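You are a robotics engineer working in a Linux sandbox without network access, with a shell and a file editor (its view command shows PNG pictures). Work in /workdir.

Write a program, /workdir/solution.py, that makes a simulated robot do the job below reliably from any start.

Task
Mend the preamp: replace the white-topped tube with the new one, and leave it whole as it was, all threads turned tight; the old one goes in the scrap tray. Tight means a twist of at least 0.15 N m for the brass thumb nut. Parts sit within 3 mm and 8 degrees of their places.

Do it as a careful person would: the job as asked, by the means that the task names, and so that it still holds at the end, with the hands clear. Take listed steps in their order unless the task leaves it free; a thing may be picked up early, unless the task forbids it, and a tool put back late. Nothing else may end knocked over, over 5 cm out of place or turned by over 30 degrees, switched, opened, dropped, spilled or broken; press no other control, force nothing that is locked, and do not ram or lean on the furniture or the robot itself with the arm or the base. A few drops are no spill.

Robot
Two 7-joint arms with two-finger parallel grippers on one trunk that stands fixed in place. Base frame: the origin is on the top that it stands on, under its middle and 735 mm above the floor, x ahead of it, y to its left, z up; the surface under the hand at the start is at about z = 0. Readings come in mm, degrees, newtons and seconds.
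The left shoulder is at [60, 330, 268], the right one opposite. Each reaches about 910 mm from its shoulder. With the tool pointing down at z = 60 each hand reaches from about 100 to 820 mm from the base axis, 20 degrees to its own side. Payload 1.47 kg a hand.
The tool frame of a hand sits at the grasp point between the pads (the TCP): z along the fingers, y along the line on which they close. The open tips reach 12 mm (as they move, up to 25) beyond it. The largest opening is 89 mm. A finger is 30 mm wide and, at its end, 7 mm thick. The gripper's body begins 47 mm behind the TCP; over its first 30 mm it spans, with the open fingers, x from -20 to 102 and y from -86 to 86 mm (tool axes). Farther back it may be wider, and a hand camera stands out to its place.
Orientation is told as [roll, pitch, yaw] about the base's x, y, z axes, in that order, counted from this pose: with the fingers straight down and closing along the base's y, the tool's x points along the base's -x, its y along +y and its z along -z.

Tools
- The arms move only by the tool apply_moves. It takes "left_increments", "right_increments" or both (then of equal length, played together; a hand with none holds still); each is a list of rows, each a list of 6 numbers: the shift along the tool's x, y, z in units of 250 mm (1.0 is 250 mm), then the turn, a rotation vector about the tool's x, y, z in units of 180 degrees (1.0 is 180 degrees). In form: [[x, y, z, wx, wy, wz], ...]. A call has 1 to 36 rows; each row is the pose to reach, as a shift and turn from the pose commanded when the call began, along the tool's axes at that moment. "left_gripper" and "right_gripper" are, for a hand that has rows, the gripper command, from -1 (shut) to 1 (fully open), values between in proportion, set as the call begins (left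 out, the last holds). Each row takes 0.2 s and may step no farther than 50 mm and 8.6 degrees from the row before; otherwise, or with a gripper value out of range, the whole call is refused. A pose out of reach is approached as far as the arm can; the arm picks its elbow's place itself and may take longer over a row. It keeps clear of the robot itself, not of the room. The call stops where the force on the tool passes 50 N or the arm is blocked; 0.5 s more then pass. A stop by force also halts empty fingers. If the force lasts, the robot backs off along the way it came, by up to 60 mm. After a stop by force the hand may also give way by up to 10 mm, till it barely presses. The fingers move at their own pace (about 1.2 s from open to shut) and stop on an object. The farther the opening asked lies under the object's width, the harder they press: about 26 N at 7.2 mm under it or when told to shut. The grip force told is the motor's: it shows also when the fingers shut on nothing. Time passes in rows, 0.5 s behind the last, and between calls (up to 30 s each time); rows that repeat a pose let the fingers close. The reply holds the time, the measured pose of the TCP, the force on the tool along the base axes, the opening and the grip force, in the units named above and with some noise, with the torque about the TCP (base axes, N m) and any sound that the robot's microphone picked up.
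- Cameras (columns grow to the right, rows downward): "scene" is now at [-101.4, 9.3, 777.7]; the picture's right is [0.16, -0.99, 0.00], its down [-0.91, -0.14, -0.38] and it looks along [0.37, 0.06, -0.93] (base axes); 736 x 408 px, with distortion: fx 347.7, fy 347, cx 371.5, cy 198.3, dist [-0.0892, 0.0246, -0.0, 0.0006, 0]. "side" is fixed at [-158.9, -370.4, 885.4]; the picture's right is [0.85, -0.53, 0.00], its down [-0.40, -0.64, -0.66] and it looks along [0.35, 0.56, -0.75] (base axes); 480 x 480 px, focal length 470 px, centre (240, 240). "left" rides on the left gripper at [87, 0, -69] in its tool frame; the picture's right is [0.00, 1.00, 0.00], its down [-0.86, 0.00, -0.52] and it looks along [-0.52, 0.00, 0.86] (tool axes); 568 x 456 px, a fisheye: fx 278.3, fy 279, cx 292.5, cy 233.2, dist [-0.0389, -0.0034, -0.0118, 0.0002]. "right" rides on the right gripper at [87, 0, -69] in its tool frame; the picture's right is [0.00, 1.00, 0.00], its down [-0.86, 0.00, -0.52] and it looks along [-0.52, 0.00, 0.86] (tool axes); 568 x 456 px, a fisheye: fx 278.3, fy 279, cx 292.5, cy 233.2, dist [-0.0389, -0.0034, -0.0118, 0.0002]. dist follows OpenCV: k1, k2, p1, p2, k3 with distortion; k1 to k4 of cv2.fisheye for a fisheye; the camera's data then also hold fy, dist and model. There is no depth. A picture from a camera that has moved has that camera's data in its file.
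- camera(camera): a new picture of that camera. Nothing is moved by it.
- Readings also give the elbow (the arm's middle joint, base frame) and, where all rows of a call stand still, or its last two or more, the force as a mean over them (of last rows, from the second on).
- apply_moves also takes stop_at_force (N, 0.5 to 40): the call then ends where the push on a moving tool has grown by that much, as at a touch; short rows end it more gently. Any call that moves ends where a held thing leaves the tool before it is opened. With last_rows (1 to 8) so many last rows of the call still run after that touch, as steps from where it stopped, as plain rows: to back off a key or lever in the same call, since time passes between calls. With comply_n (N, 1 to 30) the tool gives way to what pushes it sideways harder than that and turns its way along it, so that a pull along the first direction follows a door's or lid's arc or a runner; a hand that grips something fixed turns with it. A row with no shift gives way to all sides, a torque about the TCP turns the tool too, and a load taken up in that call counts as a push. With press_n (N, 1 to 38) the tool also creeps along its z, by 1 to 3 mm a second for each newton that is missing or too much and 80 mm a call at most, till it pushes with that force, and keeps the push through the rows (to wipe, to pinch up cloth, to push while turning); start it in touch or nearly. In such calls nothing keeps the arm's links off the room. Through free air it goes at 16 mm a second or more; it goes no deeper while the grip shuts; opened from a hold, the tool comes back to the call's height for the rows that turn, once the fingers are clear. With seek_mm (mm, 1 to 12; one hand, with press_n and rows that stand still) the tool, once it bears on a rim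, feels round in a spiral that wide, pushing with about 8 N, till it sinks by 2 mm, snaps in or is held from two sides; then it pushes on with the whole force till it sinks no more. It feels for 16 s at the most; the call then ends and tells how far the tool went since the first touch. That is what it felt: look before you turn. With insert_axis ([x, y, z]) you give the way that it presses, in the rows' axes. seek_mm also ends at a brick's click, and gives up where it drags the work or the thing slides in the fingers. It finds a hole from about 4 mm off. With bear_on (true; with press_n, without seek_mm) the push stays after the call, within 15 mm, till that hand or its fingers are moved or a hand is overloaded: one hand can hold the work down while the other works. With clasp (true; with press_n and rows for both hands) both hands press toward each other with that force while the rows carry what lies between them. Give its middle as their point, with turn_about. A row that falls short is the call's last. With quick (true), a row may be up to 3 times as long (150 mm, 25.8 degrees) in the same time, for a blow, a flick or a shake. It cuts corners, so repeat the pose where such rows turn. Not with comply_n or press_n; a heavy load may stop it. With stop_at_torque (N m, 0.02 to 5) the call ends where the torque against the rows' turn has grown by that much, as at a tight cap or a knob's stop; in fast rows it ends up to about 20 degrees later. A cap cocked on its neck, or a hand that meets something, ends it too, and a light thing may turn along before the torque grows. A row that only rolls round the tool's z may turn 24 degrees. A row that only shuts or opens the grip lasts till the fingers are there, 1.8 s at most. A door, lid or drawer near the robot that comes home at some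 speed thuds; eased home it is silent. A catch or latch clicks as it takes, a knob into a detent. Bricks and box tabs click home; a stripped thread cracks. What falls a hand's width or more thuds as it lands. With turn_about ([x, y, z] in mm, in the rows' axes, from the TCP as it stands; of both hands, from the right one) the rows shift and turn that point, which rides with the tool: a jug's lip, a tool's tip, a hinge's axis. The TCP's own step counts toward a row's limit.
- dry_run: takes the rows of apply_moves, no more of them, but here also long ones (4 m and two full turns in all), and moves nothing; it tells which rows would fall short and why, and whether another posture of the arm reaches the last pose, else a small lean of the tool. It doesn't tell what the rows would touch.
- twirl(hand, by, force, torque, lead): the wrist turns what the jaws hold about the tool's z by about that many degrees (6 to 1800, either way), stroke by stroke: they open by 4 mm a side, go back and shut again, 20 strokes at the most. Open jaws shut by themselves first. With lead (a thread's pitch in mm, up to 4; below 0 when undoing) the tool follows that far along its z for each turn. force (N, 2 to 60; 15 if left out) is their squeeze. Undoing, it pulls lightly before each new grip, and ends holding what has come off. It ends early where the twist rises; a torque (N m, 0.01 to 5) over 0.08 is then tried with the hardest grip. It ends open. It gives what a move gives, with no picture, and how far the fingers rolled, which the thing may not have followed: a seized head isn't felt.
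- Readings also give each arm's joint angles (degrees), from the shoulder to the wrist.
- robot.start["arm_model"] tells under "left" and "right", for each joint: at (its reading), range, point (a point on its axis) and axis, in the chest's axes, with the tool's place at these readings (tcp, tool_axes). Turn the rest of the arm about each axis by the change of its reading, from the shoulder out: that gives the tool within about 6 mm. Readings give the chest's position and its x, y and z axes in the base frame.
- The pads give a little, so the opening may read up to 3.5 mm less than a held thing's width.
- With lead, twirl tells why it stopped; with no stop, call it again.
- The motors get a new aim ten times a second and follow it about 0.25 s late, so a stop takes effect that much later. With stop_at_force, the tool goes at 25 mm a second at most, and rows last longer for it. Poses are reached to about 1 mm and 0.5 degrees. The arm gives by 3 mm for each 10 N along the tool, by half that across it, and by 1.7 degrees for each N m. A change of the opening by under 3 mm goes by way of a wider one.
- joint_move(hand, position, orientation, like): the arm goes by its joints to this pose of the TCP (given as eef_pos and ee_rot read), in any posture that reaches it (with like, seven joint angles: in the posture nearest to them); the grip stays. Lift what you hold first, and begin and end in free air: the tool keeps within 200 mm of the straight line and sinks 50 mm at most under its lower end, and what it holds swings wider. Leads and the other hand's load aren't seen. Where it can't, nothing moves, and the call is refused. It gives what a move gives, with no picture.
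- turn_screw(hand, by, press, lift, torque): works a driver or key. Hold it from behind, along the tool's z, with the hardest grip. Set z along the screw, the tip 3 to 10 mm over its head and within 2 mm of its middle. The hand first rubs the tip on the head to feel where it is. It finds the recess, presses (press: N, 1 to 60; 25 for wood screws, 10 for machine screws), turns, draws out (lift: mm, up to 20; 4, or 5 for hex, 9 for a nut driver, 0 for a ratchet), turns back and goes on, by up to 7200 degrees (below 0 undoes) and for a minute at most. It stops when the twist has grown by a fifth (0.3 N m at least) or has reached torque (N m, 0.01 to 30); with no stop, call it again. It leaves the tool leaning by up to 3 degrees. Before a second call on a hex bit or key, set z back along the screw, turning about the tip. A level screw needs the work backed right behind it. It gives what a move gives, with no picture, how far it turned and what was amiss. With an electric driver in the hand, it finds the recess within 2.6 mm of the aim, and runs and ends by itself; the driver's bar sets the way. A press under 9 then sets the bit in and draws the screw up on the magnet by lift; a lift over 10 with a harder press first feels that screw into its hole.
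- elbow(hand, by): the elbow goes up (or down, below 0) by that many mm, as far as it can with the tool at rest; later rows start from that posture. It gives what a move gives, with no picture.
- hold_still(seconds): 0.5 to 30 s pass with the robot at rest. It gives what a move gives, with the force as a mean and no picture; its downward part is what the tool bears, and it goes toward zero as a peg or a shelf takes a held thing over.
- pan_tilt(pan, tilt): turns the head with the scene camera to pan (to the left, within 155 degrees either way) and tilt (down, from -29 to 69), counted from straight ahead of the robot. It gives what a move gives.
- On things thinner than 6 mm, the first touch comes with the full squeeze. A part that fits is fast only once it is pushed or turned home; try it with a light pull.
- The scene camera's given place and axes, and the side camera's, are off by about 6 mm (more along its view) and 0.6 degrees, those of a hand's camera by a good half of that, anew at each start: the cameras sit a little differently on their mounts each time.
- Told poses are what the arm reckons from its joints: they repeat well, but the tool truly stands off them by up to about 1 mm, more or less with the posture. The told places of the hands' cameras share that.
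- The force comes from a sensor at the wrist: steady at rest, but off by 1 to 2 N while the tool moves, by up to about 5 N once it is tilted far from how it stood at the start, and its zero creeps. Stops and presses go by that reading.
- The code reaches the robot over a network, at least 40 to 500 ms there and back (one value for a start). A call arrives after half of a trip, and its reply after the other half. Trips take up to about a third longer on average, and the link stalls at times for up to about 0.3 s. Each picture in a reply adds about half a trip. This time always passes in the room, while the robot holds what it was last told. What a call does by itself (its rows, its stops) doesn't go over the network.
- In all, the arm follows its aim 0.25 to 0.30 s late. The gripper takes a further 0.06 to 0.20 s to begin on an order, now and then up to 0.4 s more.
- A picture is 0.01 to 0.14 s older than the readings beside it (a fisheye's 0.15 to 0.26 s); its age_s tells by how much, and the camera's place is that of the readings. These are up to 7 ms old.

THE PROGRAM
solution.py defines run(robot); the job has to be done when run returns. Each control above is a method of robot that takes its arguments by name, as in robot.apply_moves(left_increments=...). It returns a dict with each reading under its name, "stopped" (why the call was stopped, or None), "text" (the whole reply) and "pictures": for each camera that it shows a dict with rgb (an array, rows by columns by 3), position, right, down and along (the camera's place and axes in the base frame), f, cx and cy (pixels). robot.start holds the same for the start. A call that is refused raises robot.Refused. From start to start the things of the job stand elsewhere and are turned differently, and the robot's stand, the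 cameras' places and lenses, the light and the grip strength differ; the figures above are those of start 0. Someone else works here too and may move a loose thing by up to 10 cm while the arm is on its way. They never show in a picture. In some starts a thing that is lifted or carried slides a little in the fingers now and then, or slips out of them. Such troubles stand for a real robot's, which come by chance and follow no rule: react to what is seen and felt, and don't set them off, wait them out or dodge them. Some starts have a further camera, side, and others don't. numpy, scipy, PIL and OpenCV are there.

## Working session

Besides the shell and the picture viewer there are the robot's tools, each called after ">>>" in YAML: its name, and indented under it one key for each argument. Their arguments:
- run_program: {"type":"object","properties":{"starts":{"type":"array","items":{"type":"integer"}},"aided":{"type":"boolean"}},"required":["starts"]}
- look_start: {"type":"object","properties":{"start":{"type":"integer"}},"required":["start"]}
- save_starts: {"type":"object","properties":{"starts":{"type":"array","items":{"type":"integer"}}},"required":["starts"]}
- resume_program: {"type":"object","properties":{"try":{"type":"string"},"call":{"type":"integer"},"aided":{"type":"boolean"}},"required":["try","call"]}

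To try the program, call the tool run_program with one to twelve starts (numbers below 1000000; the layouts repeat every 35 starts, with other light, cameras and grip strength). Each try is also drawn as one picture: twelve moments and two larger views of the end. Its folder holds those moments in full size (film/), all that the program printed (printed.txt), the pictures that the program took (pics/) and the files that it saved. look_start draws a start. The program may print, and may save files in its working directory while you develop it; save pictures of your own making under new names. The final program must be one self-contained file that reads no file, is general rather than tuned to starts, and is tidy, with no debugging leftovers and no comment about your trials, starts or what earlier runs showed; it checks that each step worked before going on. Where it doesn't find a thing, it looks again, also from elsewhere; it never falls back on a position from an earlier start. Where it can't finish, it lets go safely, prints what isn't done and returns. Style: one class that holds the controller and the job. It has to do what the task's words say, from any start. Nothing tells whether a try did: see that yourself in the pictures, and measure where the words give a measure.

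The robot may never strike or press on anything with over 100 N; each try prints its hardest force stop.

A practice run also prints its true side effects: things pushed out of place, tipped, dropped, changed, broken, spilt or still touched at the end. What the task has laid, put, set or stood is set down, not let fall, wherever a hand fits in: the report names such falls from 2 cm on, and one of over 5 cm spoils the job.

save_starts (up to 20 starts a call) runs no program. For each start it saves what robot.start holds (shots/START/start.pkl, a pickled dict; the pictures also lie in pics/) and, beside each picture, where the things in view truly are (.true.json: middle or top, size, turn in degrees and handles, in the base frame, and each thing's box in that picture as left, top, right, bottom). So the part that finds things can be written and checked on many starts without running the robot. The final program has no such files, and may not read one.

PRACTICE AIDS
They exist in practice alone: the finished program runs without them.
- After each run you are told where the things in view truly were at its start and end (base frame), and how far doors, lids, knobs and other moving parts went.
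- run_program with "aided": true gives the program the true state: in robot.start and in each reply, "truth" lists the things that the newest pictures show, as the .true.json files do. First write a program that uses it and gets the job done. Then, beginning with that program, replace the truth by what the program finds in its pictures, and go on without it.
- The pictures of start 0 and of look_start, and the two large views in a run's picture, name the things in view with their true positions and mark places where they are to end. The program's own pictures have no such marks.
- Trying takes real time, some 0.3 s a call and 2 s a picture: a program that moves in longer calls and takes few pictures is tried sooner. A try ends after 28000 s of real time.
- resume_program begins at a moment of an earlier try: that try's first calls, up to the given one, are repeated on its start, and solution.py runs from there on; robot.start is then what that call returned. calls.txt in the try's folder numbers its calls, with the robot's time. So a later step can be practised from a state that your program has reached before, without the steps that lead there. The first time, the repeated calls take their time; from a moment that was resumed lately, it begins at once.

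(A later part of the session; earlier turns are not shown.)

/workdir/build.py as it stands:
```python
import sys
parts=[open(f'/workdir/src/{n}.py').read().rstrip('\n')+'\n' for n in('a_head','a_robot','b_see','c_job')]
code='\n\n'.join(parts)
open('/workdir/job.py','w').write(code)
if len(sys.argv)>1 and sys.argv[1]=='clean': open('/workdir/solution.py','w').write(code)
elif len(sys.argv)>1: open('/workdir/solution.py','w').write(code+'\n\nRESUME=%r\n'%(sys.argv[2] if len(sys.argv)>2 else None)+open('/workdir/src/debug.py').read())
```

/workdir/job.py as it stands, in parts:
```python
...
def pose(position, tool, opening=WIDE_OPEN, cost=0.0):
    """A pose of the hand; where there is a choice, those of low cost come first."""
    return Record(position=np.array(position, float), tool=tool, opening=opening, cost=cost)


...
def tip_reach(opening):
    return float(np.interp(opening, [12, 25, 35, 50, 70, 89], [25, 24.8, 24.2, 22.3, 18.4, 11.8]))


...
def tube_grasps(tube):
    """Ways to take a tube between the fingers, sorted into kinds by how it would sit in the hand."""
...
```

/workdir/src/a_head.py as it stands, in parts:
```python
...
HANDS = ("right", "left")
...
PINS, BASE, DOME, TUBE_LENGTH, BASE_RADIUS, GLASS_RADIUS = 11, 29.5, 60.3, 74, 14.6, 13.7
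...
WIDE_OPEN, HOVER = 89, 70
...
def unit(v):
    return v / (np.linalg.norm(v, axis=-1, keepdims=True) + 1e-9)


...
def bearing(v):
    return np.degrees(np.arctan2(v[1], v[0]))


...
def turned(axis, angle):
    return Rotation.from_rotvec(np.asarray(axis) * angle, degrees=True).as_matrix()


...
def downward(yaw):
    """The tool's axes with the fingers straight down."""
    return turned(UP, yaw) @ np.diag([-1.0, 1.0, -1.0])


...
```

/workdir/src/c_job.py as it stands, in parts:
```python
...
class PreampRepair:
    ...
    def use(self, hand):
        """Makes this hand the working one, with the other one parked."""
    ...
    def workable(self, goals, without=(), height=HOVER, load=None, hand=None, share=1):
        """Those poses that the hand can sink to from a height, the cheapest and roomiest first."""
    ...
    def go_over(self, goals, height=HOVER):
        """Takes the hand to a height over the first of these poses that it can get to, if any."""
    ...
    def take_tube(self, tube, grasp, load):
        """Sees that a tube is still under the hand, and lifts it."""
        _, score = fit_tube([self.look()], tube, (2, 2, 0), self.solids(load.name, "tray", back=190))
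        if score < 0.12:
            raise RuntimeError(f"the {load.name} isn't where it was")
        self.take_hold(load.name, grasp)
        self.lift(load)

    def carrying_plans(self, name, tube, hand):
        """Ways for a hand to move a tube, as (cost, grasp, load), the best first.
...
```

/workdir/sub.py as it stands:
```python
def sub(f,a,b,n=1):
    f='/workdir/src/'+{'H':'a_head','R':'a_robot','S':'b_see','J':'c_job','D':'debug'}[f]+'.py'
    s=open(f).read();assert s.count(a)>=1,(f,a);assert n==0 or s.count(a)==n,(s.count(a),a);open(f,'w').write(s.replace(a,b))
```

```bash
cd /workdir; cat src/c_job.py | sed -n 1,470p
```

```text
# ---------------------------------------------------------------------------------- the job

class PreampRepair:
    """Drives one arm at a time, keeps track of where things are, and does the job.

    A step that finds something amiss raises RuntimeError. It is then begun again, from a new look.
    """

    def __init__(self, robot):
        self.robot, self.readings = robot, dict(robot.start)
        self.models = {hand: Record(chest=np.array(robot.start["chest position"], float),
                                    **{key: np.array(value, float) for key, value in told.items()})
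                       for hand, told in robot.start["arm_model"].items()}
        self.mounts = {hand: np.zeros(6) for hand in HANDS}
        self.hand = self.aim = self.held = None
        self.preamp = self.board = self.socket = None
        # What is on the preamp, with its v; which tube is the old one is settled on sight.
        self.fitted = {"cage": 0, "old tube": -SOCKET_V, "other tube": SOCKET_V} | NUTS
        self.loose = {}  # the solids of things that lie about
        self.last_seen, self.sounds = {}, set()
        self.first_looks = [self.view(*item) for item in robot.start["pictures"].items()]

    def run(self):
        steps = [("find the preamp and the tray", self.survey),
                 ("stand the new tube ready", self.ready_tube),
                 ("take off the left nut", partial(self.remove_nut, "left nut")),
                 ("take off the right nut", partial(self.remove_nut, "right nut")),
                 ("take off the cage", self.remove_cage),
                 ("lay the nuts ready", self.gather_nuts),
                 ("put the old tube in the tray", self.scrap_tube),
                 ("fit the new tube", self.fit_tube),
                 ("put the cage back", self.fit_cage),
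                 ("tighten the right nut", partial(self.fit_nut, "right nut")),
                 ("tighten the left nut", partial(self.fit_nut, "left nut")),
                 ("try both nuts again", self.try_nuts),
                 ("move the hands clear", self.withdraw)]
        for done, (words, step) in enumerate(steps):
            if not any(self.attempt(words, step) or self.recover() for _ in range(7)):
                self.attempt("move the hands clear", self.withdraw)
                print("Not done:", "; ".join(words for words, _ in steps[done:-1] or steps[-1:]))
                return
        print("The preamp is mended.")

    def attempt(self, words, step):
        try:
            step()
        except (RuntimeError, self.robot.Refused) as trouble:
            print(f"Trying to {words}: {trouble}")
            return False
        return True

    def recover(self):
        """Leaves the hand empty and in free air."""
        for way in (self.set_aside, self.set_aside, lambda: self.put(raised(self.aim, -self.aim.position[2]))):
            if self.held:
                self.attempt(f"set the {self.held.name} down", way)
        for _ in range(3 if self.hand else 0):
            self.attempt("let go", self.release)
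            if self.attempt("draw back", self.withdraw):
                break

    # ------------------------------------------------------------------------------ moving

    def call(self, control, **arguments):
        reply = getattr(self.robot, control)(**arguments)
        self.readings.update(reply)
        self.sounds.update(re.findall(r"\w+", reply.get("heard") or ""))
        return reply

    def reading(self, name, hand=None):
        return np.array(self.readings[f"{hand or self.hand}_{name}"], float)

    def measured(self, hand=None):
        turn = Rotation.from_euler("xyz", self.reading("ee_rot", hand), degrees=True).as_matrix()
        return pose(self.reading("eef_pos", hand), turn @ downward(0),
                    float(self.reading("grip_width", hand)))

    def increments(self, rows):
        return {f"{self.hand}_increments": (np.array(rows) / ROW_UNITS).tolist()}

    def rows_to(self, path):
        """Rows of mm and degrees through these poses; the turn may grow beyond half a circle."""
        rows = [np.zeros(6)]
        for goal in path:
            turn = turn_between(self.aim.tool, goal.tool)
            turn = min(turn, turn - 360 * unit(turn), key=lambda way: np.linalg.norm(way - rows[-1][3:]))
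            rows.append(np.r_[(goal.position - self.aim.position) @ self.aim.tool, turn])
        return rows[1:]

    def play(self, rows, **options):
        """Plays rows of mm and degrees, and tells whether something stopped them."""
        reply = self.call("apply_moves", **self.increments(rows), **options)
        if reply["stopped"] or "press_n" in options:
            self.aim = self.measured()
        else:
            self.aim = pose(self.aim.position + self.aim.tool @ rows[-1][:3],
                            self.aim.tool @ turned(rows[-1][3:], 1))
        if self.held and self.reading("grip_width") < self.held.width - 5:
            name, self.held = self.held.name, None
            self.last_seen[name] = np.r_[self.aim.position[:2], self.floor(self.aim.position) + 15]
            self.grip(15)
            raise RuntimeError(f"the {name} slipped out")
        return bool(reply["stopped"])

    def follow(self, *path, pace=45, **options):
        """Goes through poses in straight steps, and tells whether something stopped the hand."""
        steps = []
        for a, b in zip((self.aim,) + path, path):
            count = int(max(np.linalg.norm(b.position - a.position) / pace,
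                            np.linalg.norm(turn_between(a.tool, b.tool)) / 7.5)) + 1
            steps += [between(a, b, (i + 1) / count) for i in range(count)]
        return any(self.play(self.rows_to(steps[i:i + 22]), **options) for i in range(0, len(steps), 22))

    def move(self, *path, **options):
        """A move through free air, which has to arrive."""
        for way in (path, path[-1:]):
            if self.follow(*way, way[-1], **options):
                raise RuntimeError(f"the hand was stopped ({self.readings['stopped']})")
            now = self.measured()
            if (np.linalg.norm(now.position - self.aim.position) < 3
                    and np.linalg.norm(turn_between(now.tool, self.aim.tool)) < 2):
                self.aim = between(self.aim, now, 0.5)
                return
            self.aim = now
        raise RuntimeError("the arm fell short")

    def grip(self, opening):
        self.play(np.zeros((1, 6)), **{f"{self.hand}_gripper": 2 * opening / WIDE_OPEN - 1})

    def shut_on(self, name):
        self.grip(0)
        if not any(least < self.reading("grip_width") < most for least, most in WIDTHS[name.split()[-1]]):
            raise RuntimeError(f"the fingers missed the {name}")

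    def twist(self, angle, shift=(0, 0, 0), pace=23, **options):
        """Rolls the hand, clockwise from above, and shifts it on the way."""
        shares = np.linspace(0, 1, int(abs(angle) / pace) + 2)[1:, None]
        return self.play(shares * np.r_[shift @ self.aim.tool, 0, 0, angle], **options)

    def swing_to(self, hand, angles):
        goal = arm_at(self.models[hand], angles)
        turn = Rotation.from_matrix(goal.tool @ downward(0)).as_euler("xyz", degrees=True)
        self.call("joint_move", hand=hand, position=goal.position.tolist(), orientation=turn.tolist(),
                  like=list(angles))
        if np.linalg.norm(self.measured(hand).position - goal.position) > 30:
            raise RuntimeError(f"the {hand} arm didn't get out of the way")

    def use(self, hand):
        """Makes this hand the working one, with the other one parked."""
        if hand != self.hand:
            if self.hand:
                self.withdraw()
            self.hand, other = None, HANDS[1 - HANDS.index(hand)]
            self.swing_to(other, PARKED[other])
            self.swing_to(hand, READY[hand])
            self.hand, self.aim = hand, self.measured(hand)

    def withdraw(self):
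        """Takes the working arm back to its ready posture, high over the things."""
        if not self.go_over([arm_at(self.models[self.hand], READY[self.hand])], 0):
            self.follow(raised(self.aim, max(330 - self.aim.position[2], 0)))
        self.swing_to(self.hand, READY[self.hand])
        self.aim = self.measured()

    def solids(self, *without, back=140):
        """What stands on the table, as boxes with rounded corners."""
        preamp, board = self.preamp, self.board
        things = {name: post(self.on_preamp(v, 0), 3, (CHASSIS, STUD_TOP))
                  for name, v in (("left stud", STUD_V), ("right stud", -STUD_V))} | self.loose
        # Leaflet and shirts may begin right behind the mat, but not where a part is seen to lie.
        back = max([back] + [(self.last_seen[name] - np.r_[board[:2], 0]) @ heading(board[2]) + 45
                            for name in self.last_seen if name != "tray"])
        for name, v in self.fitted.items():
            point = self.on_preamp(v, 0)
            things[name] = (block(preamp, *CAGE, (CHASSIS, CAGE_TOP)) if name == "cage" else
                            post(point, 13, (CAGE_TOP, CAGE_TOP + NUT_HEIGHT)) if "nut" in name else
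                            post(point, 15, (CHASSIS, CHASSIS + TUBE_LENGTH)))
        return ([solid for name, solid in things.items() if name not in without] + chassis_solids(preamp)
                + [post(self.on_preamp(v, 0), 4, (CHASSIS, CAGE_TOP - 2)) for v in (STUD_V, -STUD_V)]
                + [post(ring, 20, (MAT, 24)) for ring in placed(board, RING_STANDS)]
                + [block(board, (back + 40 * k, 500), (-550, 550) if k < 2 else (-330, 260), (0, 55 + 55 * k))
                   for k in range(5)]
                + [post(model.point[0], 63, (0, 330)) for model in self.models.values()]
                + [block((0, 0, 0), (-55, 75), (-45, 45), (0, 130), 30), post((-25, 0), 40, (0, 700))])

    def on_preamp(self, v, z):
        return placed(self.preamp, [[0, v, z]])[0]

    def workable(self, goals, without=(), height=HOVER, load=None, hand=None, share=1):
        """Those poses that the hand can sink to from a height, the cheapest and roomiest first."""
        solids, model = self.solids(*without), self.models[hand or self.hand]
        mat = block(self.board, *BOARD, (0, MAT))
        queue = sorted((goal.cost, k, False, goal) for k, goal in enumerate(goals))
        while queue:
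            cost, k, has_room, goal = heappop(queue)
            if has_room:
                arms = (posture(model, raised(goal, lift)) for lift in {0, height})
                if all(arm.fits and arm_room(arm, solids) > 0 for arm in arms):
                    yield pose(goal.position, goal.tool, goal.opening, cost)
                continue
            room = 12 if hand_room(goal, [mat], None, share) > 0 else 0
            for lift in sorted({0, height / 2, height}):
                if room > 0:
                    room = min(room, hand_room(raised(goal, lift), solids, load, share))
            if room > 0:
                heappush(queue, (cost + 12 - room, k, True, goal))

    def route(self, goal):
        """A clear way to a pose, over the things if need be; None if there is none."""
        model, solids, load = self.models[self.hand], self.solids(), self.held and self.held.points
        opening = max(float(self.reading("grip_width")), 0 if self.held else goal.opening)

        def room(at):
            return min(hand_room(pose(at.position, at.tool, opening), solids, load), arm_room(at, solids))

        best, best_room = None, 2
        for height in (0, 140, 180, 220, 260, 300):
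            ends = [raised(end, max(height - end.position[2], 0)) for end in (self.aim, goal)]
            a, b = (posture(model, end) for end in ends)
            count = int(max(np.abs(b.angles - a.angles).max() / 7,
                            np.linalg.norm(b.position - a.position) / 35))
            path = [arm_at(model, angles) for angles in np.linspace(a.angles, b.angles, count + 2)]
            way = path[:height > 0] + path[1:-1] + ends[1:] + [goal][:height > 0]
            least = min(map(room, path)) if b.fits else 0
            if least > np.clip(min(room(a), room(b)) - 1, 0, 15):
                return way
            if least > best_room:
                best, best_room = way, least
        return best

    def go_over(self, goals, height=HOVER):
        """Takes the hand to a height over the first of these poses that it can get to, if any."""
        if abs(self.reading("joint angles")[2]) > 45:
            self.call("elbow", hand=self.hand, by=200)
        for goal in islice(goals, 10):
            path = self.route(raised(goal, height))
            if path:
                sketch = path[:-2:len(path) // 30 + 1] + path[-2:] + [goal]
                verdict = self.robot.dry_run(**self.increments(self.rows_to(sketch)))["text"]
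                if "fall short" not in verdict:
                    if not self.held and abs(self.reading("grip_width") - goal.opening) > 3:
                        self.grip(goal.opening)
                    self.move(*path)
                    return goal
        return None

    def approach(self, goals, height=HOVER):
        """Like go_over, but by way of the ready posture if need be, and it has to arrive."""
        goals, again = tee(goals)
        if goal := self.go_over(goals, height) or self.withdraw() or self.go_over(again, height):
            return goal
        raise RuntimeError("there is no clear way for the arm")

    def touch_down(self, goal, beyond=12):
        """Lowers the hand till it meets something, and tells how far over the goal that is."""
        if not self.follow(raised(goal, 7), pace=5, stop_at_force=5):
            self.follow(raised(goal, -beyond), pace=2, stop_at_force=4)
        return self.measured().position[2] - goal.position[2]

    def feel_into(self, goal, force, ledge):
        """Lowers what the hand holds onto its seat, and tells how far it stays over it.

        Where it comes to stand higher than the ledge, the hand feels for the way in.
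        """
        height = self.touch_down(goal, 3)
        if height < 30:
            if not self.play(np.zeros((10, 6)), press_n=force, **({"seek_mm": 4} if height > ledge else {})):
                self.play(np.zeros((10, 6)), press_n=1.5)
        return self.measured().position[2] - goal.position[2]

    def comes_loose(self, force):
        """Tries what the fingers hold with a light pull."""
        start = self.aim
        if not self.follow(raised(start, 6), pace=1, stop_at_force=force):
            return True
        self.follow(start)
        return False

    def sinks_to(self, goal):
        self.follow(goal, pace=5, stop_at_force=8)
        return self.measured().position[2] < goal.position[2] + 3

    def take_hold(self, name, grasp):
        if not self.sinks_to(grasp):
            raise RuntimeError(f"the open fingers met something by the {name}")
        self.shut_on(name)

    def lift(self, load):
        """Lifts the thing that the fingers have shut on, unless it is caught."""
        self.held, load.width = load, float(self.reading("grip_width"))
        start, fitted = self.aim, dict(self.fitted)
        self.loose.pop(load.name, None)
        self.fitted.pop(load.name, None)
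        pull = 35 if load.name in fitted and "tube" in load.name else 9
        if self.follow(raised(start, HOVER), pace=5, stop_at_force=pull):
            self.follow(start, pace=5, stop_at_force=pull + 5)
            self.fitted = fitted
            self.release()
            raise RuntimeError(f"the {load.name} is caught")

    def release(self):
        opening = float(self.reading("grip_width"))
        if self.held or self.reading("grasp_force") > 5 and opening > 5:
            self.held = None
            self.grip(min(max(opening, 15) + 12, WIDE_OPEN))
        self.move(raised(self.aim, np.clip(260 - self.aim.position[2], 0, HOVER)), pace=20)

    # ------------------------------------------------------------------------------ seeing

    def view(self, camera, picture):
        view = make_view(picture)
        if camera in HANDS:
            hand = self.measured(camera)
            view.tool = hand.tool
            remount(view, self.mounts[camera])
            blank_hand(view, hand)
        coarse = view.tones[::4, ::4]
        view.cast, view.level = np.nanmedian(tint(coarse)), np.nanpercentile(lightness(coarse), 60)
        return view

    def look(self, camera=None):
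        camera = camera or self.hand
        if camera in HANDS:
            self.play(np.zeros((1, 6)))  # A picture is a little older than the readings.
        return self.view(camera, self.robot.camera(camera=camera)["pictures"][camera])

    def inspect(self, point, apart=90, stances=CLOSE_UP, without=()):
        """Pictures of a point from several sides, at least so many degrees apart."""
        solids, goals = self.solids(*without), []
        for cost, (back, height) in enumerate(stances):
            for side in range(0, 360, 15):
                goal = pose(point + heading(side) * back + UP * height, downward(side - 180), cost=4 * cost)
                if (np.linalg.norm((goal.position - self.models[self.hand].point[0])[:2]) > 200
                        and not hidden(solids, goal.position + goal.tool @ HAND_CAMERA, point)):
                    goals.append(goal)
        for gap in (apart, apart / 2):
            left, chosen = goals, []
            while goal := next(self.workable(left, height=0), None):
                chosen.append(goal)
                left = [other for other in left if np.linalg.norm(turn_between(goal.tool, other.tool)) > gap - 1]
            if len(chosen) > 1:
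                break
        chosen.sort(key=lambda goal: posture(self.models[self.hand], goal).angles[6],
                    reverse=bool(self.reading("joint angles")[6] > 0))
        return [self.look() for goal in chosen if self.go_over([goal], 0)]

    def overview(self, apart=90):
        if views := self.inspect(self.on_preamp(0, STUD_TOP + 3), apart, FROM_ABOVE):
            return views
        raise RuntimeError("there is no place to look from")

    def calibrate(self, views):
        """Finds the preamp's place and the camera's seat on the hand that fit all views of the nuts."""
        tops, sightings = [[0, v, CAGE_TOP + NUT_HEIGHT] for v in (-STUD_V, STUD_V)], []
        for view in views:
            for k, guess in enumerate(placed(self.preamp, tops)):
                top, score = fit_nut([view], guess, (15, 15, 0))
                if score > 0.35:
                    sightings.append((view, k, project(view, top)))
        if min(sum(k == nut for _, k, _ in sightings) for nut in (0, 1)) < 2:
            self.first_looks += views
            raise RuntimeError("the nuts don't show")

        def misfit(x):
            for view in views:
                remount(view, x[:6])
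            nuts = placed(x[6:], tops)
            return np.concatenate([(project(view, nuts[k]) - pixel) / 0.7 for view, k, pixel in sightings]
                                  + [x[:3] / 3, x[3:6] / 0.3])

        def slopes(x):
            return np.stack([(misfit(x + step) - misfit(x - step)) / 0.1 for step in np.eye(9) * 0.05], 1)

        best = least_squares(misfit, np.r_[self.mounts[self.hand], self.preamp], slopes, loss="soft_l1").x
        if np.median(np.abs(misfit(best))) > 2:
            raise RuntimeError("the views of the nuts don't agree")
        self.mounts[self.hand], self.preamp = best[:6], best[6:]

    def check_preamp(self, views):
        """Follows the preamp, should it have been pushed."""
        solids = [solid for solid in self.solids() if solid.top > CHASSIS + 1]
        caged = "cage" in self.fitted

        def score(places, gap):
            return preamp_score(views, places, gap, caged, solids)

        place, value = fit_place(score, self.preamp, (8, 8, 3))
        if value < 0.25:
            place, value = fit_place(score, self.preamp, (110, 110, 30))
        if value < 0.25:
            raise RuntimeError("the preamp doesn't show")
        self.preamp = place

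    def floor(self, points):
        """The height of what a loose thing would rest on at these points."""
        floors = [block(self.board, *BOARD, (0, MAT))] + chassis_solids(self.preamp)[1:]
        if "cage" in self.fitted:
            floors.append(block(self.preamp, *CAGE, (0, CAGE_TOP)))
        heights = [solid.top * (beside(solid, points) < 0) for solid in floors]
        for name, solid in self.loose.items():
            if name in ("cage", "tray"):
                heights.append((solid.top if name == "cage" else TRAY_FLOOR) * (beside(solid, points) < 0))
        return np.max(heights, 0)

    def spot(self, name, views, around, reach):
        """The named loose thing, if the views show it within reach of a point; else None."""
        self.loose.pop(name, None)
        solids = self.solids(name, "tray", "left stud", "right stud", back=190)
        if not views:
            found = None
        elif name == "tray":
            found = spot_tray(views, around, reach)
        elif name == "cage":
            found = spot_cage(views, around, reach, self.preamp[2], self.floor)
        elif "nut" in name:
            found = spot_nut(views, around, reach, self.floor, solids)
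        else:
            found = spot_tube(views, around, reach, self.floor, solids)
        if found:
            self.loose[name], self.last_seen[name] = found.solid, found.centre
        return found

    def find(self, name, apart=120):
        """Looks at a loose thing from near by: where it was last, else wherever it shows from above."""
        for _ in range(4):
            point = self.last_seen.get(name)
            if point is not None:
                self.use(self.hand_for(name, point))
                views = [] if name == "cage" else self.inspect(point, apart, without=[name])
                if len(views) < 2:
                    views += self.inspect(np.r_[point[:2], CAGE_TOP - 10 if name == "cage" else STUD_TOP],
                                          apart, FROM_ABOVE)
                found = self.spot(name, views, point, 25)
                if not found or found.score < 0.3:
                    found = self.spot(name, views, point, 140)
                if found and np.linalg.norm((found.centre - point)[:2]) < 35:
                    found.views = views
                    return found
                if found:
                    continue
            for hand in HANDS:
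                self.use(hand)
                if self.spot(name, self.overview(), self.board, 520):
                    break
            else:
                break
        raise RuntimeError(f"the {name} isn't to be seen")

    def hand_for(self, name, point):
        far = np.linalg.norm((point - self.models["right"].point[0])[:2]) > 620
        return "left" if far and "tube" in name else "right"

    # ------------------------------------------------------------------------------ carrying

    def spots_for(self, name, lying=False):
        """Points where a thing may be put down, each with its cost."""
        if name == "old tube" and "tray" in self.loose:
            tray = self.loose["tray"]
            return [(tray.middle + tray.axes @ (u, 0, TRAY_FLOOR - tray.middle[2]), abs(u))
                    for u in (0, -15, 15, -30, 30)]
        own, rate = (LYING_SPOT, 0.1) if lying else (WAITING[name], 1)
        others = (grid(np.arange(-20, 81, 20), [-215, -198]) if name == "cage" else
                  grid(np.arange(-10, 71, 20), [-200, -170, -300]) if lying else
                  grid(np.arange(40, 101, 15), np.arange(-220, -129, 15)))
        spots = np.vstack([own, others.reshape(-1, 2)])
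        points = placed(self.board, np.c_[spots, MAT * (spots[:, 1] > BOARD[1][0])])
        return sorted(zip(points, rate * np.linalg.norm(spots - own, axis=1)), key=lambda spot: spot[1])

    def drops(self, load, hand=None, choice=None):
        """Workable poses that put a load down the way up that it is to rest."""
```

```bash
cd /workdir; cat src/c_job.py | sed -n 469,900p; cat t27.py
```

```text
    def drops(self, load, hand=None, choice=None):
        """Workable poses that put a load down the way up that it is to rest."""
        cage, scrap = load.name == "cage", load.name == "old tube"
        opening = 75 if cage else 42
        points, fingers = load.points @ load.resting.T, np.vstack(hand_shape(opening)[0]) @ load.resting.T
        foot = np.r_[(points.min(0) + points.max(0))[:2] / 2, min(points[:, 2].min(), fingers[:, 2].min() - 2.5)]
        turns = [0] if cage else np.arange(-180, 180, 15)
        rate = 0.25 if load.lying and not scrap else 0.01
        goals = [pose(spot - turned(UP, turn) @ foot, turned(UP, turn) @ load.resting, opening,
                      cost + rate * abs(turn))
                 for spot, cost in self.spots_for(load.name, load.lying)[:choice] for turn in turns]
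        return self.workable(goals, [load.name, "tray" * scrap], load=load.points, hand=hand)

    def set_aside(self):
        """Puts what the hand holds where it is to wait."""
        self.put(self.approach(self.drops(self.held)))

    def put(self, goal, leeway=np.inf):
        """Lowers what the hand holds till it bears, at most leeway over the goal, and lets go of it."""
        name = self.held.name
        if self.touch_down(goal) > leeway:
            raise RuntimeError(f"the {name} met something on its way down")
        points = self.aim.position + self.held.points @ self.aim.tool.T
        self.last_seen[name] = (points.min(0) + points.max(0)) / 2
        self.loose[name] = block((0, 0, 0), *np.c_[points.min(0), points.max(0)], 12 * (name != "cage"))
        self.release()

    def take_tube(self, tube, grasp, load):
        """Sees that a tube is still under the hand, and lifts it."""
        _, score = fit_tube([self.look()], tube, (2, 2, 0), self.solids(load.name, "tray", back=190))
        if score < 0.12:
            raise RuntimeError(f"the {load.name} isn't where it was")
        self.take_hold(load.name, grasp)
        self.lift(load)

    def carrying_plans(self, name, tube, hand):
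        """Ways for a hand to move a tube, as (cost, grasp, load), the best first.

        A tube stands on its thin spigot, so it is stood up only if its lean is known exactly.
        """
        plans, kinds = [], tube_grasps(tube)
        for lying in {0: [False], FLAT_TILT: [False, True]}.get(tube.tilt, [True]):
            for grasps in kinds:
                if tube_load(name, tube, grasps[0], lying).resting[2, 2] > -0.45:
                    continue
                for grasp in islice(self.workable(grasps, [name], hand=hand), 1 if tube.tilt else 3):
                    load = tube_load(name, tube, grasp, lying)
                    if drop := next(self.drops(load, hand, 4), None):
                        plans.append((grasp.cost + drop.cost + 40 * (lying and name == "new tube"), grasp, load))
        return sorted(plans, key=lambda plan: plan[0])

    def fetch_tube(self, name, tube):
        """Lifts a tube in a grasp with which it can be put where it is to go."""
        plans = {hand: self.carrying_plans(name, tube, hand) for hand in HANDS}
        costs = {hand: plans[hand][0][0] - 10 * (hand == self.hand) for hand in HANDS if plans[hand]}
        for hand in sorted(costs, key=costs.get):
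            self.use(hand)
            for _, grasp, load in plans[hand][:40]:
                if self.go_over([grasp]):
                    return self.take_tube(tube, grasp, load)
        raise RuntimeError(f"the fingers found no room round the {name}")

    # ------------------------------------------------------------------------------ the steps

    def survey(self):
        self.preamp, score = caged_preamp(self.first_looks)
        self.board = self.preamp
        if score < 0.4:
            for hand in HANDS:
                self.use(hand)
                self.first_looks += [self.look(), self.look("scene")]
            raise RuntimeError("the preamp doesn't show")
        views = []
        for hand in ("left", "right"):
            self.use(hand)
            overview = self.overview()
            self.calibrate(overview)
            views += overview
        solids = self.solids()
        self.board, _ = fit_place(lambda places, gap: outline_score(
            views, places, BOARD, MAT, greyness, gap, solids), self.preamp, (8, 8, 2))
        self.spot("tray", views, self.board, 700)
        self.spot("new tube", views, self.board, 520)
        if "tray" not in self.loose:
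            self.find("tray")

    def ready_tube(self):
        """Gets the new tube to stand on the free end of the mat, and returns it."""
        name = "new tube"
        for _ in range(6):
            tube = self.find(name, 90)
            gaps = [np.linalg.norm((spot - tube.centre)[:2]) for spot, _ in self.spots_for(name)]
            if tube.tilt == 0 and (gaps[0] < 25 if "cage" in self.fitted else min(gaps) < 15):
                return tube
            self.fetch_tube(name, tube)
            self.set_aside()
        raise RuntimeError("the new tube won't stay standing")

    def sight_nut_on_stud(self, name, turn):
        """A nut's top as seen from both ends of a stroke, and the yaw at which the stroke begins.

        A stroke is half a turn, on the side that keeps the hand's camera off the left arm.
        """
        self.use("right")
        guess = self.on_preamp(NUTS[name], CAGE_TOP + NUT_HEIGHT + 3)
        middle = bearing(guess - self.models["right"].point[0]) - 230
        views = []
        for yaw in (middle - turn / 2, middle + turn / 2):
            self.approach([pose(guess + UP * 55, downward(yaw), 45)], 0)
            views.append(self.look())
        top, score = fit_nut(views, guess, (12, 12, 6))
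        if score < 0.35:
            self.check_preamp(self.overview())
            raise RuntimeError(f"the {name} isn't on its stud")
        return top, middle + turn / 2

    def grip_nut_on_stud(self, name, turn):
        """Shuts the hand on a nut for a stroke, and tells the height of the nut's top."""
        top, yaw = self.sight_nut_on_stud(name, turn)
        grasp = pose(top + UP * (NUT_HOLD - NUT_HEIGHT + 0.5), downward(yaw))
        self.move(raised(grasp, 30))
        self.take_hold(name, grasp)
        return top[2]

    def regrip(self, name, angle):
        """Takes a new hold of a nut, and gives way to its pull so as not to drag the preamp along."""
        pull = self.reading("force")
        self.grip(34)
        pull -= self.reading("force")
        self.twist(angle, np.clip(0.2 * pull, -0.6, 0.6) * (1, 1, 0))
        self.shut_on(name)

    def remove_nut(self, name):
        if name not in self.fitted:
            return self.stow_nut(name)
        top = self.grip_nut_on_stud(name, -180)
        for stroke in range(4 * THREAD_TURNS):
            self.twist(-180, UP * PITCH / 2)
            if (stroke + 1) / 2 * PITCH + top - CAGE_TOP - NUT_HEIGHT > THREAD_TURNS * PITCH:
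                if self.comes_loose(5):
                    grasp = self.measured()
                    centre = grasp.position - UP * (NUT_HOLD - NUT_HEIGHT / 2)
                    self.lift(carried(name, nut_shape(centre, UP), grasp))
                    return self.set_aside()
            self.regrip(name, 180)
        raise RuntimeError(f"the {name} doesn't come off")

    def stow_nut(self, name):
        """Moves a stray nut to where it is to wait; one that the cage is in the way of is left for later."""
        nut = self.find(name, 90)
        if self.fetch_nut(name, nut):
            self.set_aside()
        elif "cage" in self.fitted and nut.centre[2] > CAGE_TOP:
            raise RuntimeError(f"the fingers found no room round the {name}")

    def gather_nuts(self):
        for name in NUTS:
            spot, _ = self.spots_for(name)[0]
            if np.linalg.norm((spot - self.last_seen[name])[:2]) > 12:
                self.stow_nut(name)

    def open_again(self):
        """Takes the cage off once more, for a nut that has fallen where the hand has no room."""
        for name in NUTS.keys() & self.fitted.keys():
            self.remove_nut(name)
        self.remove_cage()
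        self.gather_nuts()
        self.fit_cage()

    def take_nut(self, name):
        """Lifts a loose nut upright and by its middle, moving it as often as that takes."""
        for _ in range(6):
            nut = self.find(name, 90)
            if not self.fetch_nut(name, nut):
                self.open_again()
                raise RuntimeError(f"the fingers found no room round the {name}")
            square = self.held.resting[2, 2] < -0.999 and self.held.width > 2 * NUT_RADIUS - 4
            if nut.tilt == 0 and square and np.linalg.norm(self.held.points.mean(0)[:2]) < 3:
                return
            self.set_aside()
        raise RuntimeError(f"the {name} won't lie the right way up")

    def nut_plans(self, name, nut, lean, aside, share, roll):
        """Grasps in which the fingers shut on the nut alone, and with which it can be put down."""
        solids = self.solids(name)
        grasps = (grasp for grasp in self.workable(nut_grasps(nut, lean, roll, aside), [name], share=share)
                  if hand_room(pose(grasp.position, grasp.tool, 23 if grasp.opening > 28 else 12),
                               solids, None, share) > 0)
        return (grasp for grasp in islice(grasps, 6) if any(self.drops(nut_load(name, nut, grasp, roll))))

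    def fetch_nut(self, name, nut):
        """Lifts a nut, and tells whether the hand had room for that."""
        rolls = [(lean, 0, 1, roll) for lean, roll in NUT_ROLLS[int((nut.tilt + 35) // 90)]]
        misses = 0
        for *reach, roll in rolls + [(*reach, 0) for reach in NUT_REACHES]:
            if misses < 4 and (grasp := self.go_over(self.nut_plans(name, nut, *reach, roll))):
                if self.sinks_to(shifted(grasp, self.nut_shift(name, nut) / 2)):
                    self.shut_on(name)
                    self.lift(nut_load(name, nut, self.aim, roll))
                    return True
                self.move(raised(grasp, HOVER), pace=20)
                misses += 1
        return False

    def nut_shift(self, name, nut):
        """Sees that a nut is still under the hand, and tells how far off it shows from there."""
        views = [self.look()]
        if hidden(self.solids(name, "tray", back=190), views[0].eye, nut.centre - 4 * UP):
            return np.zeros(3)
        centre, score = climb(lambda centres: nut_score(
            views, centres, np.tile(nut.axis, (len(centres), 1)), 1.5), nut.centre, (2, 2, 0))
        if score < 0.2 and nut_colour(views, nut.centre, nut.axis) < 0.55:
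            raise RuntimeError(f"the {name} isn't where it was")
        return centre - nut.centre

    def take_cage(self, place, top):
        grasp = self.approach([pose((*place[:2], top - CAGE_HEIGHT + CAGE_HOLD), downward(place[2] - 90), 78)])
        if top < CAGE_TOP:
            middle, score = fit_cage_top(self.look(), (*place[:2], top), place[2], (8, 24, 0))
            if score < 0.5 or np.linalg.norm(middle[:2] - place[:2]) > 6:
                raise RuntimeError("the cage isn't where it was")
        self.take_hold("cage", grasp)
        self.lift(carried("cage", placed(place, shell(*CAGE, (top - CAGE_HEIGHT, top), spacing=14)), grasp))
        self.move(raised(grasp, CAGE_HEIGHT + 35), pace=20)

    def take_loose_cage(self):
        cage = self.find("cage")
        self.take_cage(cage.place, cage.centre[2])

    def remove_cage(self):
        if "cage" in self.fitted:
            self.check_preamp(self.overview(120))
            self.take_cage(self.preamp, CAGE_TOP)
        elif "cage" not in self.loose:
            self.take_loose_cage()
        if self.held:
            self.set_aside()

    def fitted_tube(self, v):
        return Record(centre=self.on_preamp(v, CHASSIS + 1 + TUBE_LENGTH / 2), axis=UP, tilt=0)

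    def inspect_open_preamp(self):
        views = self.overview()
        self.check_preamp(views)
        return views

    def scrap_tube(self):
        name = "old tube"
        if name in self.fitted:
            views = self.inspect_open_preamp()
            white = {v: whiteness(views, self.fitted_tube(v)) for v in (-SOCKET_V, SOCKET_V)}
            if not np.ptp(list(white.values())) > 0.15:
                raise RuntimeError("neither tube's top is plainly white")
            self.socket = max(white, key=white.get)
            self.fitted.update({name: self.socket, "other tube": -self.socket})
            tube = self.fitted_tube(self.socket)
        else:
            tube = self.find(name, 90)
            if beside(self.find("tray").solid, tube.centre) < -5:
                return
        self.fetch_tube(name, tube)
        for _ in range(3):
            expected = self.last_seen["tray"]
            goal = self.approach(self.drops(self.held))
            tray = self.spot("tray", [self.look()], expected, 160)
            if tray is None:
                self.set_aside()
                raise RuntimeError("the tray isn't where it was")
            if np.linalg.norm(tray.centre - expected) < 8:
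                break
        del self.loose["tray"]  # Should the tube meet the rim, it is to wait on the mat.
        self.put(shifted(goal, tray.centre - expected), TRAY_RIM - TRAY_FLOOR - 4)
        self.loose["tray"], point = tray.solid, self.last_seen[name]
        tube = self.spot(name, self.inspect(point, 120, without=[name, "tray"]), point, 110)
        if tube and beside(tray.solid, tube.centre) > -5:
            raise RuntimeError("the old tube is beside the tray")

    def fit_tube(self):
        if "new tube" not in self.fitted:
            self.insert_tube()
        for _ in range(4):
            views, tube = self.inspect_open_preamp(), self.fitted_tube(self.socket)
            solids = self.solids("new tube")
            tube.centre, score = fit_tube(views, tube, (2, 2, 0), solids)
            mark = mark_bearing(views, tube, solids)
            if score < 0.1 or mark is None:
                raise RuntimeError("the new tube doesn't show in its socket")
            askew = wrapped(mark - self.preamp[2] - 180)
            if abs(askew) < 4:
                return
            seat = self.on_preamp(self.socket, CHASSIS + 1 + TUBE_HOLD)
            self.take_hold("new tube", self.approach([pose(seat, downward(self.preamp[2] + askew - 90), 42)]))
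            self.twist(askew, pace=3, stop_at_torque=0.15)
            self.release()
        raise RuntimeError("the new tube sits askew")

    def insert_tube(self):
        name = "new tube"
        tube = self.ready_tube()
        solids = self.solids(name)
        mark = mark_bearing(tube.views, tube, solids)
        if mark is None:
            mark = mark_bearing(self.inspect(tube.centre, 45, without=[name]), tube, solids)
        if mark is None:
            raise RuntimeError("the new tube's red mark doesn't show")
        hold = tube.centre + UP * (TUBE_HOLD - TUBE_LENGTH / 2)
        grasp = self.approach(self.workable(
            [pose(hold, downward(mark - 180 + turn), 45, cost) for turn, cost in FITTING_TURNS], [name]))
        self.take_tube(tube, grasp, tube_load(name, tube, grasp))
        seat = self.on_preamp(self.socket, CHASSIS + 1 + TUBE_HOLD)
        goal = pose(seat, turned(UP, self.preamp[2] + 180 - mark) @ grasp.tool, 27)
        self.approach([goal], 100)
        self.sounds.clear()
        for ledge in (8, 2):
            if "snap" not in self.sounds:
                self.feel_into(goal, 22, ledge)
        if not ("snap" in self.sounds or self.measured().position[2] < seat[2] + 2) or self.comes_loose(3):
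            raise RuntimeError("the new tube's pins don't go in")
        self.fitted[name] = self.socket
        self.release()

    def fit_cage(self):
        if "cage" not in self.fitted:
            self.take_loose_cage()
            goal = pose(self.on_preamp(0, CHASSIS + CAGE_HOLD), downward(self.preamp[2] - 90))
            self.approach([goal], CAGE_HEIGHT + 35)
            view, gripped = self.look(), self.measured().position + UP * (CAGE_HEIGHT - CAGE_HOLD)
            middle, score = fit_cage_top(view, gripped - UP * 10, self.preamp[2], (3, 10, 14))
            if score > 0.42:  # It may have slid in the fingers.
                goal = shifted(goal, gripped - middle)
                self.move(raised(goal, CAGE_HEIGHT + 35))
            if self.feel_into(goal, 8, 10) < 10:  # Lifted a little, it hangs square again.
                goal = pose(np.r_[self.aim.position[:2], goal.position[2]], goal.tool)
                self.follow(pose(self.aim.position + UP * 6, goal.tool), pace=2)
            if self.feel_into(goal, 8, 30) > 10:
                self.move(raised(goal, CAGE_HEIGHT + 35), pace=10)
                raise RuntimeError("the cage doesn't go over the tubes and its studs")
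            self.fitted["cage"] = 0
            self.release()
        self.check_preamp(self.overview(120))

    def set_nut_on_stud(self, name):
        if "cage" not in self.fitted:
            self.open_again()
        self.take_nut(name)
        seat = self.on_preamp(NUTS[name], CAGE_TOP + THREAD_TURNS * PITCH + NUT_HOLD)
        goal = self.approach([pose(seat, downward(self.preamp[2] - 180))], 40)
        if self.feel_into(goal, 5, 3) > 3:
            raise RuntimeError(f"the {name} doesn't go over its stud")
        self.fitted[name] = NUTS[name]
        self.release()

    def fit_nut(self, name):
        if name not in self.fitted:
            self.set_nut_on_stud(name)
        self.grip_nut_on_stud(name, 180)
        start, snug = self.aim, False
        for _ in range(5 * THREAD_TURNS):
            if snug and self.turn_tight():
                break
            snug = not snug and self.twist(180, -UP * PITCH / 2, 15, stop_at_torque=0.12)
            self.regrip(name, 45 - (turn_between(start.tool, self.aim.tool)[2] + 45) % 360)
        else:
            raise RuntimeError(f"the {name} doesn't get tight")
        self.release()
        top, _ = self.sight_nut_on_stud(name, -180)
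        if top[2] > CAGE_TOP + NUT_HEIGHT + 2.5:
            self.remove_nut(name)
            raise RuntimeError(f"the {name} got tight before it was down")

    def turn_tight(self):
        """Turns a snug nut on with the hardest grip, and tells whether it held against the twist."""
        reply = self.call("twirl", hand=self.hand, by=90, torque=TIGHT, lead=PITCH)
        self.aim = self.measured()
        return "torque asked for" in (reply["stopped"] or "")

    def try_nuts(self):
        """Sees to it that each nut is still tight once the other one has drawn the cage down."""
        for name in NUTS:
            if name in self.fitted:
                self.grip_nut_on_stud(name, 180)
                tight = self.turn_tight()
                self.release()
                if tight:
                    continue
            self.fit_nut(name)


def run(robot):
    PreampRepair(robot).run()
"fallbacks for tube grasps in tight spots"
from off import *
import sys,job
from multiprocessing import Pool
j,v=vload('044_start84',vlist('044_start84',42,100)[0])
tray=j.loose['tray'];F0=dict(j.fitted)
def sample_case(seed,lying):
    r=np.random.default_rng(seed);j.fitted=dict(F0)
    j.preamp=j.board=np.array([(195,150,0.),(245,200,0.),(245,200,0.),(245,200,0.),(245,200,0.),(245,250,0.)][r.integers(6)]);j.last_seen={};j.loose={'tray':tray}
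    S=j.solids(back=190)
    while True:
        u,w=(r.uniform(-115,125),r.uniform(105,240)) if lying else (r.uniform(-125,120),r.uniform(0,230))
        c=placed(j.preamp,[[u,w,0]])[0];az=r.uniform(0,360)
        axis=leaning(az,np.array(FLAT_TILT if lying else 0.))
        fl=j.floor(c+np.outer([-26,0,23],axis)*[1,1,0])
        if np.ptp(fl)>0 or np.hypot(c[0]-60,c[1]-330)<105: continue
        c[2]=fl[0]+(14.3 if lying else 37)
        P=tube_shape(c,axis)
        if min(distance(s,P).min() for s in S)>(0.5 if lying else 5) and fl[0]<20: break
    tube=Record(centre=c,axis=axis,tilt=FLAT_TILT if lying else 0,score=1);tube.solid=tube_solid(tube)
    j.loose['new tube']=tube.solid;j.last_seen['new tube']=c
    return tube,(seed,j.preamp[:2].tolist(),round(u),round(w),round(az))
def has_plan(tube,share):
    name='new tube'
    for hand in HANDS:
        for lying in {0:[False],FLAT_TILT:[True,False]}[tube.tilt]:
            for grasps in sorted(tube_grasps(tube)+[end_grasps(tube)]*int(tube.tilt>80),key=lambda g:g[0].cost):
                if tube_load(name,tube,grasps[0],lying).resting[2,2]>-0.45: continue
                for g in islice(j.workable(grasps,[name],hand=hand,share=share),1 if tube.tilt else 3):
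                    if next(j.drops(tube_load(name,tube,g,lying),hand,4),None): return True
    return False
def open_up():
    j.fitted={'other tube':26}
    j.loose['cage']=block((*placed(j.board,[[-15,-204,0]])[0,:2],0),*CAGE,(9,93))
    for n in NUTS: j.loose[n]=post(placed(j.board,[[*WAITING[n],0]])[0],13,(9,22))
def case(a):
    tube,info=sample_case(*a)
    if has_plan(tube,1): return None
    out=[has_plan(tube,0.4)]
    open_up()
    return info,out+[has_plan(tube,1),has_plan(tube,0.4)]
if __name__=='__main__':
    with Pool(2) as p: R=p.map(case,[(s,sys.argv[1]=='lying') for s in range(int(sys.argv[2]))],1)
    for r in R:
        if r: print(r)
```

```bash
cd /workdir; python3 - <<'EOF'
from sub import sub
sub('R','''    return list(kinds.values())

''','''    return list(kinds.values())


def end_grasps(tube):
    """Ways to take a lying tube by its two ends, for where the fingers have no room beside it."""
    grasps = []
    for side, lean in product((90, -90), (0, 12, -12, 24, -24)):
        tool = downward(bearing(tube.axis) + side) @ turned((0, 1, 0), lean)
        offset = lean / 4, 0, 10.5 - abs(lean) / 10 - tip_reach(TUBE_LENGTH)
        grasps.append(pose(tube.centre + tool @ offset, tool, WIDE_OPEN, 30 + abs(lean) / 4))
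    return grasps

''')
sub('R','''    """A tube as it comes to be in a grasp, whose pads turn it square to them."""
    across = grasp.tool[:, 1]
    axis = unit(tube.axis - across * (tube.axis @ across))
''','''    """A tube as it comes to be in a grasp; pads that shut on its sides turn it square to them."""
    across = grasp.tool[:, 1]
    axis = tube.axis if abs(tube.axis @ across) > 0.9 else unit(tube.axis - across * (tube.axis @ across))
''')
sub('J','''        opening = 75 if cage else 42
''','''        opening = max(round(np.ptp(load.points[:, 1])) + (19 if cage else 12), 42)
''')
sub('J','''    def carrying_plans(self, name, tube, hand):''','''    def carrying_plans(self, name, tube, hand, share):''')
sub('J','''        plans, kinds = [], tube_grasps(tube)
''','''        plans, kinds = [], tube_grasps(tube) + [end_grasps(tube)] * int(tube.tilt > 80)
''')
sub('J','''islice(self.workable(grasps, [name], hand=hand), 1 if tube.tilt else 3)''','''islice(self.workable(grasps, [name], hand=hand, share=share), 1 if tube.tilt else 3)''')
sub('J','''        plans = {hand: self.carrying_plans(name, tube, hand) for hand in HANDS}
        costs = {hand: plans[hand][0][0] - 10 * (hand == self.hand) for hand in HANDS if plans[hand]}
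        for hand in sorted(costs, key=costs.get):
            self.use(hand)
            for _, grasp, load in plans[hand][:40]:
                if self.go_over([grasp]):
                    return self.take_tube(tube, grasp, load)
''','''        for share in (1, 0.4):
            plans = {hand: self.carrying_plans(name, tube, hand, share) for hand in HANDS}
            costs = {hand: plans[hand][0][0] - 10 * (hand == self.hand) for hand in HANDS if plans[hand]}
            for hand in sorted(costs, key=costs.get):
                self.use(hand)
                for _, grasp, load in plans[hand][:40]:
                    if self.go_over([grasp]):
                        return self.take_tube(tube, grasp, load)
''')
EOF
python3 build.py; cat x_drop.py; cat exp2.py; cat src/debug.py; time python3 t27.py lying 150
```

```text
def run(robot):
    spy=Spy(robot);j=spy.job=PreampRepair(spy);name='left nut'
    rng=np.random.default_rng(int(abs(robot.start['right_eef_pos'][0]*1000+robot.start['left_eef_pos'][1]*10)))
    def go(words,step,n=4):
        for _ in range(n):
            log('##',words,'after call',spy.n,time.strftime('%H:%M:%S'))
            pickle.dump(dict(job=state(j),n=spy.n,done=[],start={k:v for k,v in spy.start.items() if k!='pictures'}),open(f's{spy.n:04d}.pkl','wb'))
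            try: step();return True
            except (RuntimeError,robot.Refused) as e: log('!!',e);j.recover()
        return False
    go('survey',j.survey);go('remove',partial(j.remove_nut,name))
    while spy.n<850:
        n0=spy.n
        ok=go('take',partial(j.take_nut,name))
        log('@@ result',ok,spy.n-n0)
        if not ok: return
        for _ in range(20):
            p=placed(j.preamp,[[rng.uniform(-25,75),rng.uniform(-135,90),rng.uniform(195,235)]])[0]
            if j.go_over([pose(p,downward(-150))],0): break
        d=heading(rng.choice([90,270])+rng.uniform(-20,20))*rng.choice([0,6,12])
        j.held=None
        j.play(j.rows_to([shifted(j.aim,d*k) for k in range(1,5)]),right_gripper=0)
        j.last_seen[name]=np.r_[j.aim.position[:2],j.floor(j.aim.position)+15]
        j.recover();j.look('scene');j.look()
        log('@@ dropped at',(p-np.r_[j.preamp[:2],0]).round(),'now',[((np.array(t['centre'])-np.r_[j.preamp[:2],0]).round().tolist(),t.get('tilt')) for t in spy.truth if 'nut' in t['name']])
import sys
code=open('/workdir/job.py').read()+'\nRESUME=None\n'+open('/workdir/src/debug.py').read()+'''
def resumed(robot,f):
    spy=Spy(robot);saved=pickle.load(open(f,'rb'));spy.start={**saved['start'],**robot.start,'pictures':{}};spy.n=saved['n']
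    j=spy.job=PreampRepair(spy);vars(j).update(saved['job']);j.aim=j.measured();return j
def true(j,name='nut'): return [(t['centre'],t.get('yaw'),t.get('tilt')) for t in j.robot.truth if name in t['name']]
'''+sys.stdin.read()
open('/workdir/solution.py','w').write(code)
import pickle,time,os
np.set_printoptions(precision=1,suppress=True,linewidth=220)
LOG=open('log.txt','w',buffering=1)
def log(*a): print(*a,file=LOG)
class Spy:
    def __init__(s,r): s.r=r;s.start=r.start;s.Refused=r.Refused;s.n=0;s.job=None;s.truth=None
    def __getattr__(s,name):
        def f(**kw):
            s.n+=1
            if s.n>1300: raise SystemExit('dev guard: calls')
            try: rep=getattr(s.r,name)(**kw)
            except s.Refused as e: log(s.n,name,'REFUSED',e);raise
            h=kw.get('hand') or s.job.hand
            if rep.get('truth'): s.truth=rep['truth']
            if name=='dry_run':
                if 'fall short' in rep['text']: log(s.n,'dry',rep['text'][:230])
            elif name=='camera':
                j=s.job;p=dict(rep['pictures'][kw['camera']]);p['state']={k:v for k,v in j.readings.items() if k not in('pictures','text','arm_model','truth')};p['truth']=rep.get('truth');p['job']=state(j)
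                pickle.dump(p,open(f'v{s.n:04d}.pkl','wb'));log(s.n,'PIC',kw['camera'])
            else:
                o={k.split('_',1)[-1] if 'gripper' in k else k:(round(v,2) if np.isscalar(v) and not isinstance(v,str) else len(v)) for k,v in kw.items() if k not in('position','orientation','hand','like')}
                n=o.pop(h+'_increments','J');snd=[l for l in rep['text'].split('\n') if 'heard' in l]
                if name=='twirl': log('   twirl:',[l for l in rep['text'].split('\n') if 'rolled' in l or 'stopped' in l])
                log(s.n,f"t{rep['time']:.0f}",h[0],n,o or '',np.array(rep[h+'_eef_pos']),np.array(rep[h+'_ee_rot']).round(),'F',np.array(rep[h+'_force']),'Mz',rep[h+'_moment'][2],'w',rep[h+'_grip_width'],'q',np.round(rep[h+'_joint angles']).astype(int),('STOP '+rep['stopped'][:110]) if rep['stopped'] else '',*snd)
                if rep.get('truth') and 140<rep[h+'_eef_pos'][2]<160 and 20<rep[h+'_grip_width']<37: log('      nuts',[(int(t['centre'][1]),int(t['yaw'])) for t in rep['truth'] if 'nut' in t['name'] and t['centre'][2]>120])
                if rep[h+'_elbow'][2]<330: log('      LOW elbow',rep[h+'_elbow'])
            return rep
        return f
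KEYS=('mounts','hand','aim','held','preamp','board','socket','fitted','loose','last_seen')
def state(j): return {k:getattr(j,k) for k in KEYS}
def brief(x):
    if isinstance(x,Record): return '{'+' '.join(f'{k}={np.round(v,2).tolist()}' for k,v in vars(x).items() if k in('centre','axis','score','place','tilt'))+'}'
    if isinstance(x,tuple): return ' '.join(map(brief,x))
    return str(x if x is None else np.round(x,2).tolist())
def traced(name):
    f=globals()[name]
    def g(*a,**k):
        traced.depth+=1
        try: r=f(*a,**k)
        finally: traced.depth-=1
        if traced.depth==0: log('   =',name,brief(r))
        return r
    globals()[name]=g
traced.depth=0
for _n in('fit_cage_top','climb','fit_nut','fit_tube','fit_place','spot_tube','spot_nut','spot_cage','spot_tray','whiteness','mark_bearing','caged_preamp'): traced(_n)
def run(robot):
    spy=Spy(robot);skip=[]
    if RESUME:
        saved=pickle.load(open(RESUME,'rb'));spy.start={**saved['start'],**robot.start,'pictures':{}};spy.n=saved['n'];skip=saved['done']
    job=spy.job=PreampRepair(spy)
    if RESUME: vars(job).update(saved['job'])
    done=list(skip);fails=[];attempt=job.attempt
    def logged(words,step):
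        if words in skip: return True
        log('##',words,'after call',spy.n,time.strftime('%H:%M:%S'),'preamp',job.preamp)
        pickle.dump(dict(job=state(job),n=spy.n,done=done,start={k:v for k,v in spy.start.items() if k!='pictures'}),open(f's{spy.n:04d}.pkl','wb'))
        def told():
            try: step()
            except RuntimeError as e:
                log('!!',e);fails.append(words)
                if len(fails)>6 or fails.count(words)>3: raise SystemExit('dev guard')
                raise
        ok=attempt(words,told)
        if ok and words not in('draw back','let go') and not words.endswith(' down'): done.append(words)
        if spy.truth: log('   truth',[(t['name'][:9],*t.get('centre',t.get('top')),t.get('yaw'),t.get('tilt')) for t in spy.truth if 'shirt' not in t['name'] and 'leaf' not in t['name']].__repr__().replace('.0','').replace("'",''))
        return ok
    job.attempt=logged
    job.run()
((5, [245.0, 200.0], 42, 137, 157), [False, False, False])
((8, [245.0, 200.0], -26, 143, 6), [False, False, False])
((11, [195.0, 150.0], 93, 122, 168), [False, False, False])
((41, [245.0, 200.0], 72, 128, 334), [False, False, False])
((42, [195.0, 150.0], 80, 128, 8), [False, False, False])
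((60, [245.0, 200.0], 11, 133, 155), [False, False, False])
((80, [245.0, 250.0], -27, 143, 336), [False, False, False])
((81, [195.0, 150.0], 68, 133, 162), [True, False, False])
((82, [245.0, 200.0], 90, 134, 353), [True, False, False])
((85, [245.0, 200.0], 44, 129, 189), [False, False, False])
((97, [195.0, 150.0], -28, 138, 322), [False, False, False])
((98, [245.0, 200.0], -78, 108, 89), [False, False, False])
((103, [245.0, 200.0], 41, 132, 13), [False, False, False])
((104, [245.0, 200.0], 83, 135, 174), [False, False, False])
((106, [245.0, 200.0], 98, 124, 141), [False, False, False])
((113, [245.0, 200.0], -74, 111, 255), [False, False, False])
((121, [245.0, 200.0], -22, 134, 11), [False, False, False])
((132, [245.0, 250.0], 67, 133, 342), [False, False, False])
((137, [245.0, 200.0], 7, 129, 169), [False, False, False])
((139, [245.0, 200.0], -78, 140, 305), [False, False, False])
((147, [195.0, 150.0], 24, 122, 2), [False, False, False])
real	4m15.399s
user	8m20.075s
sys	0m0.155s
```

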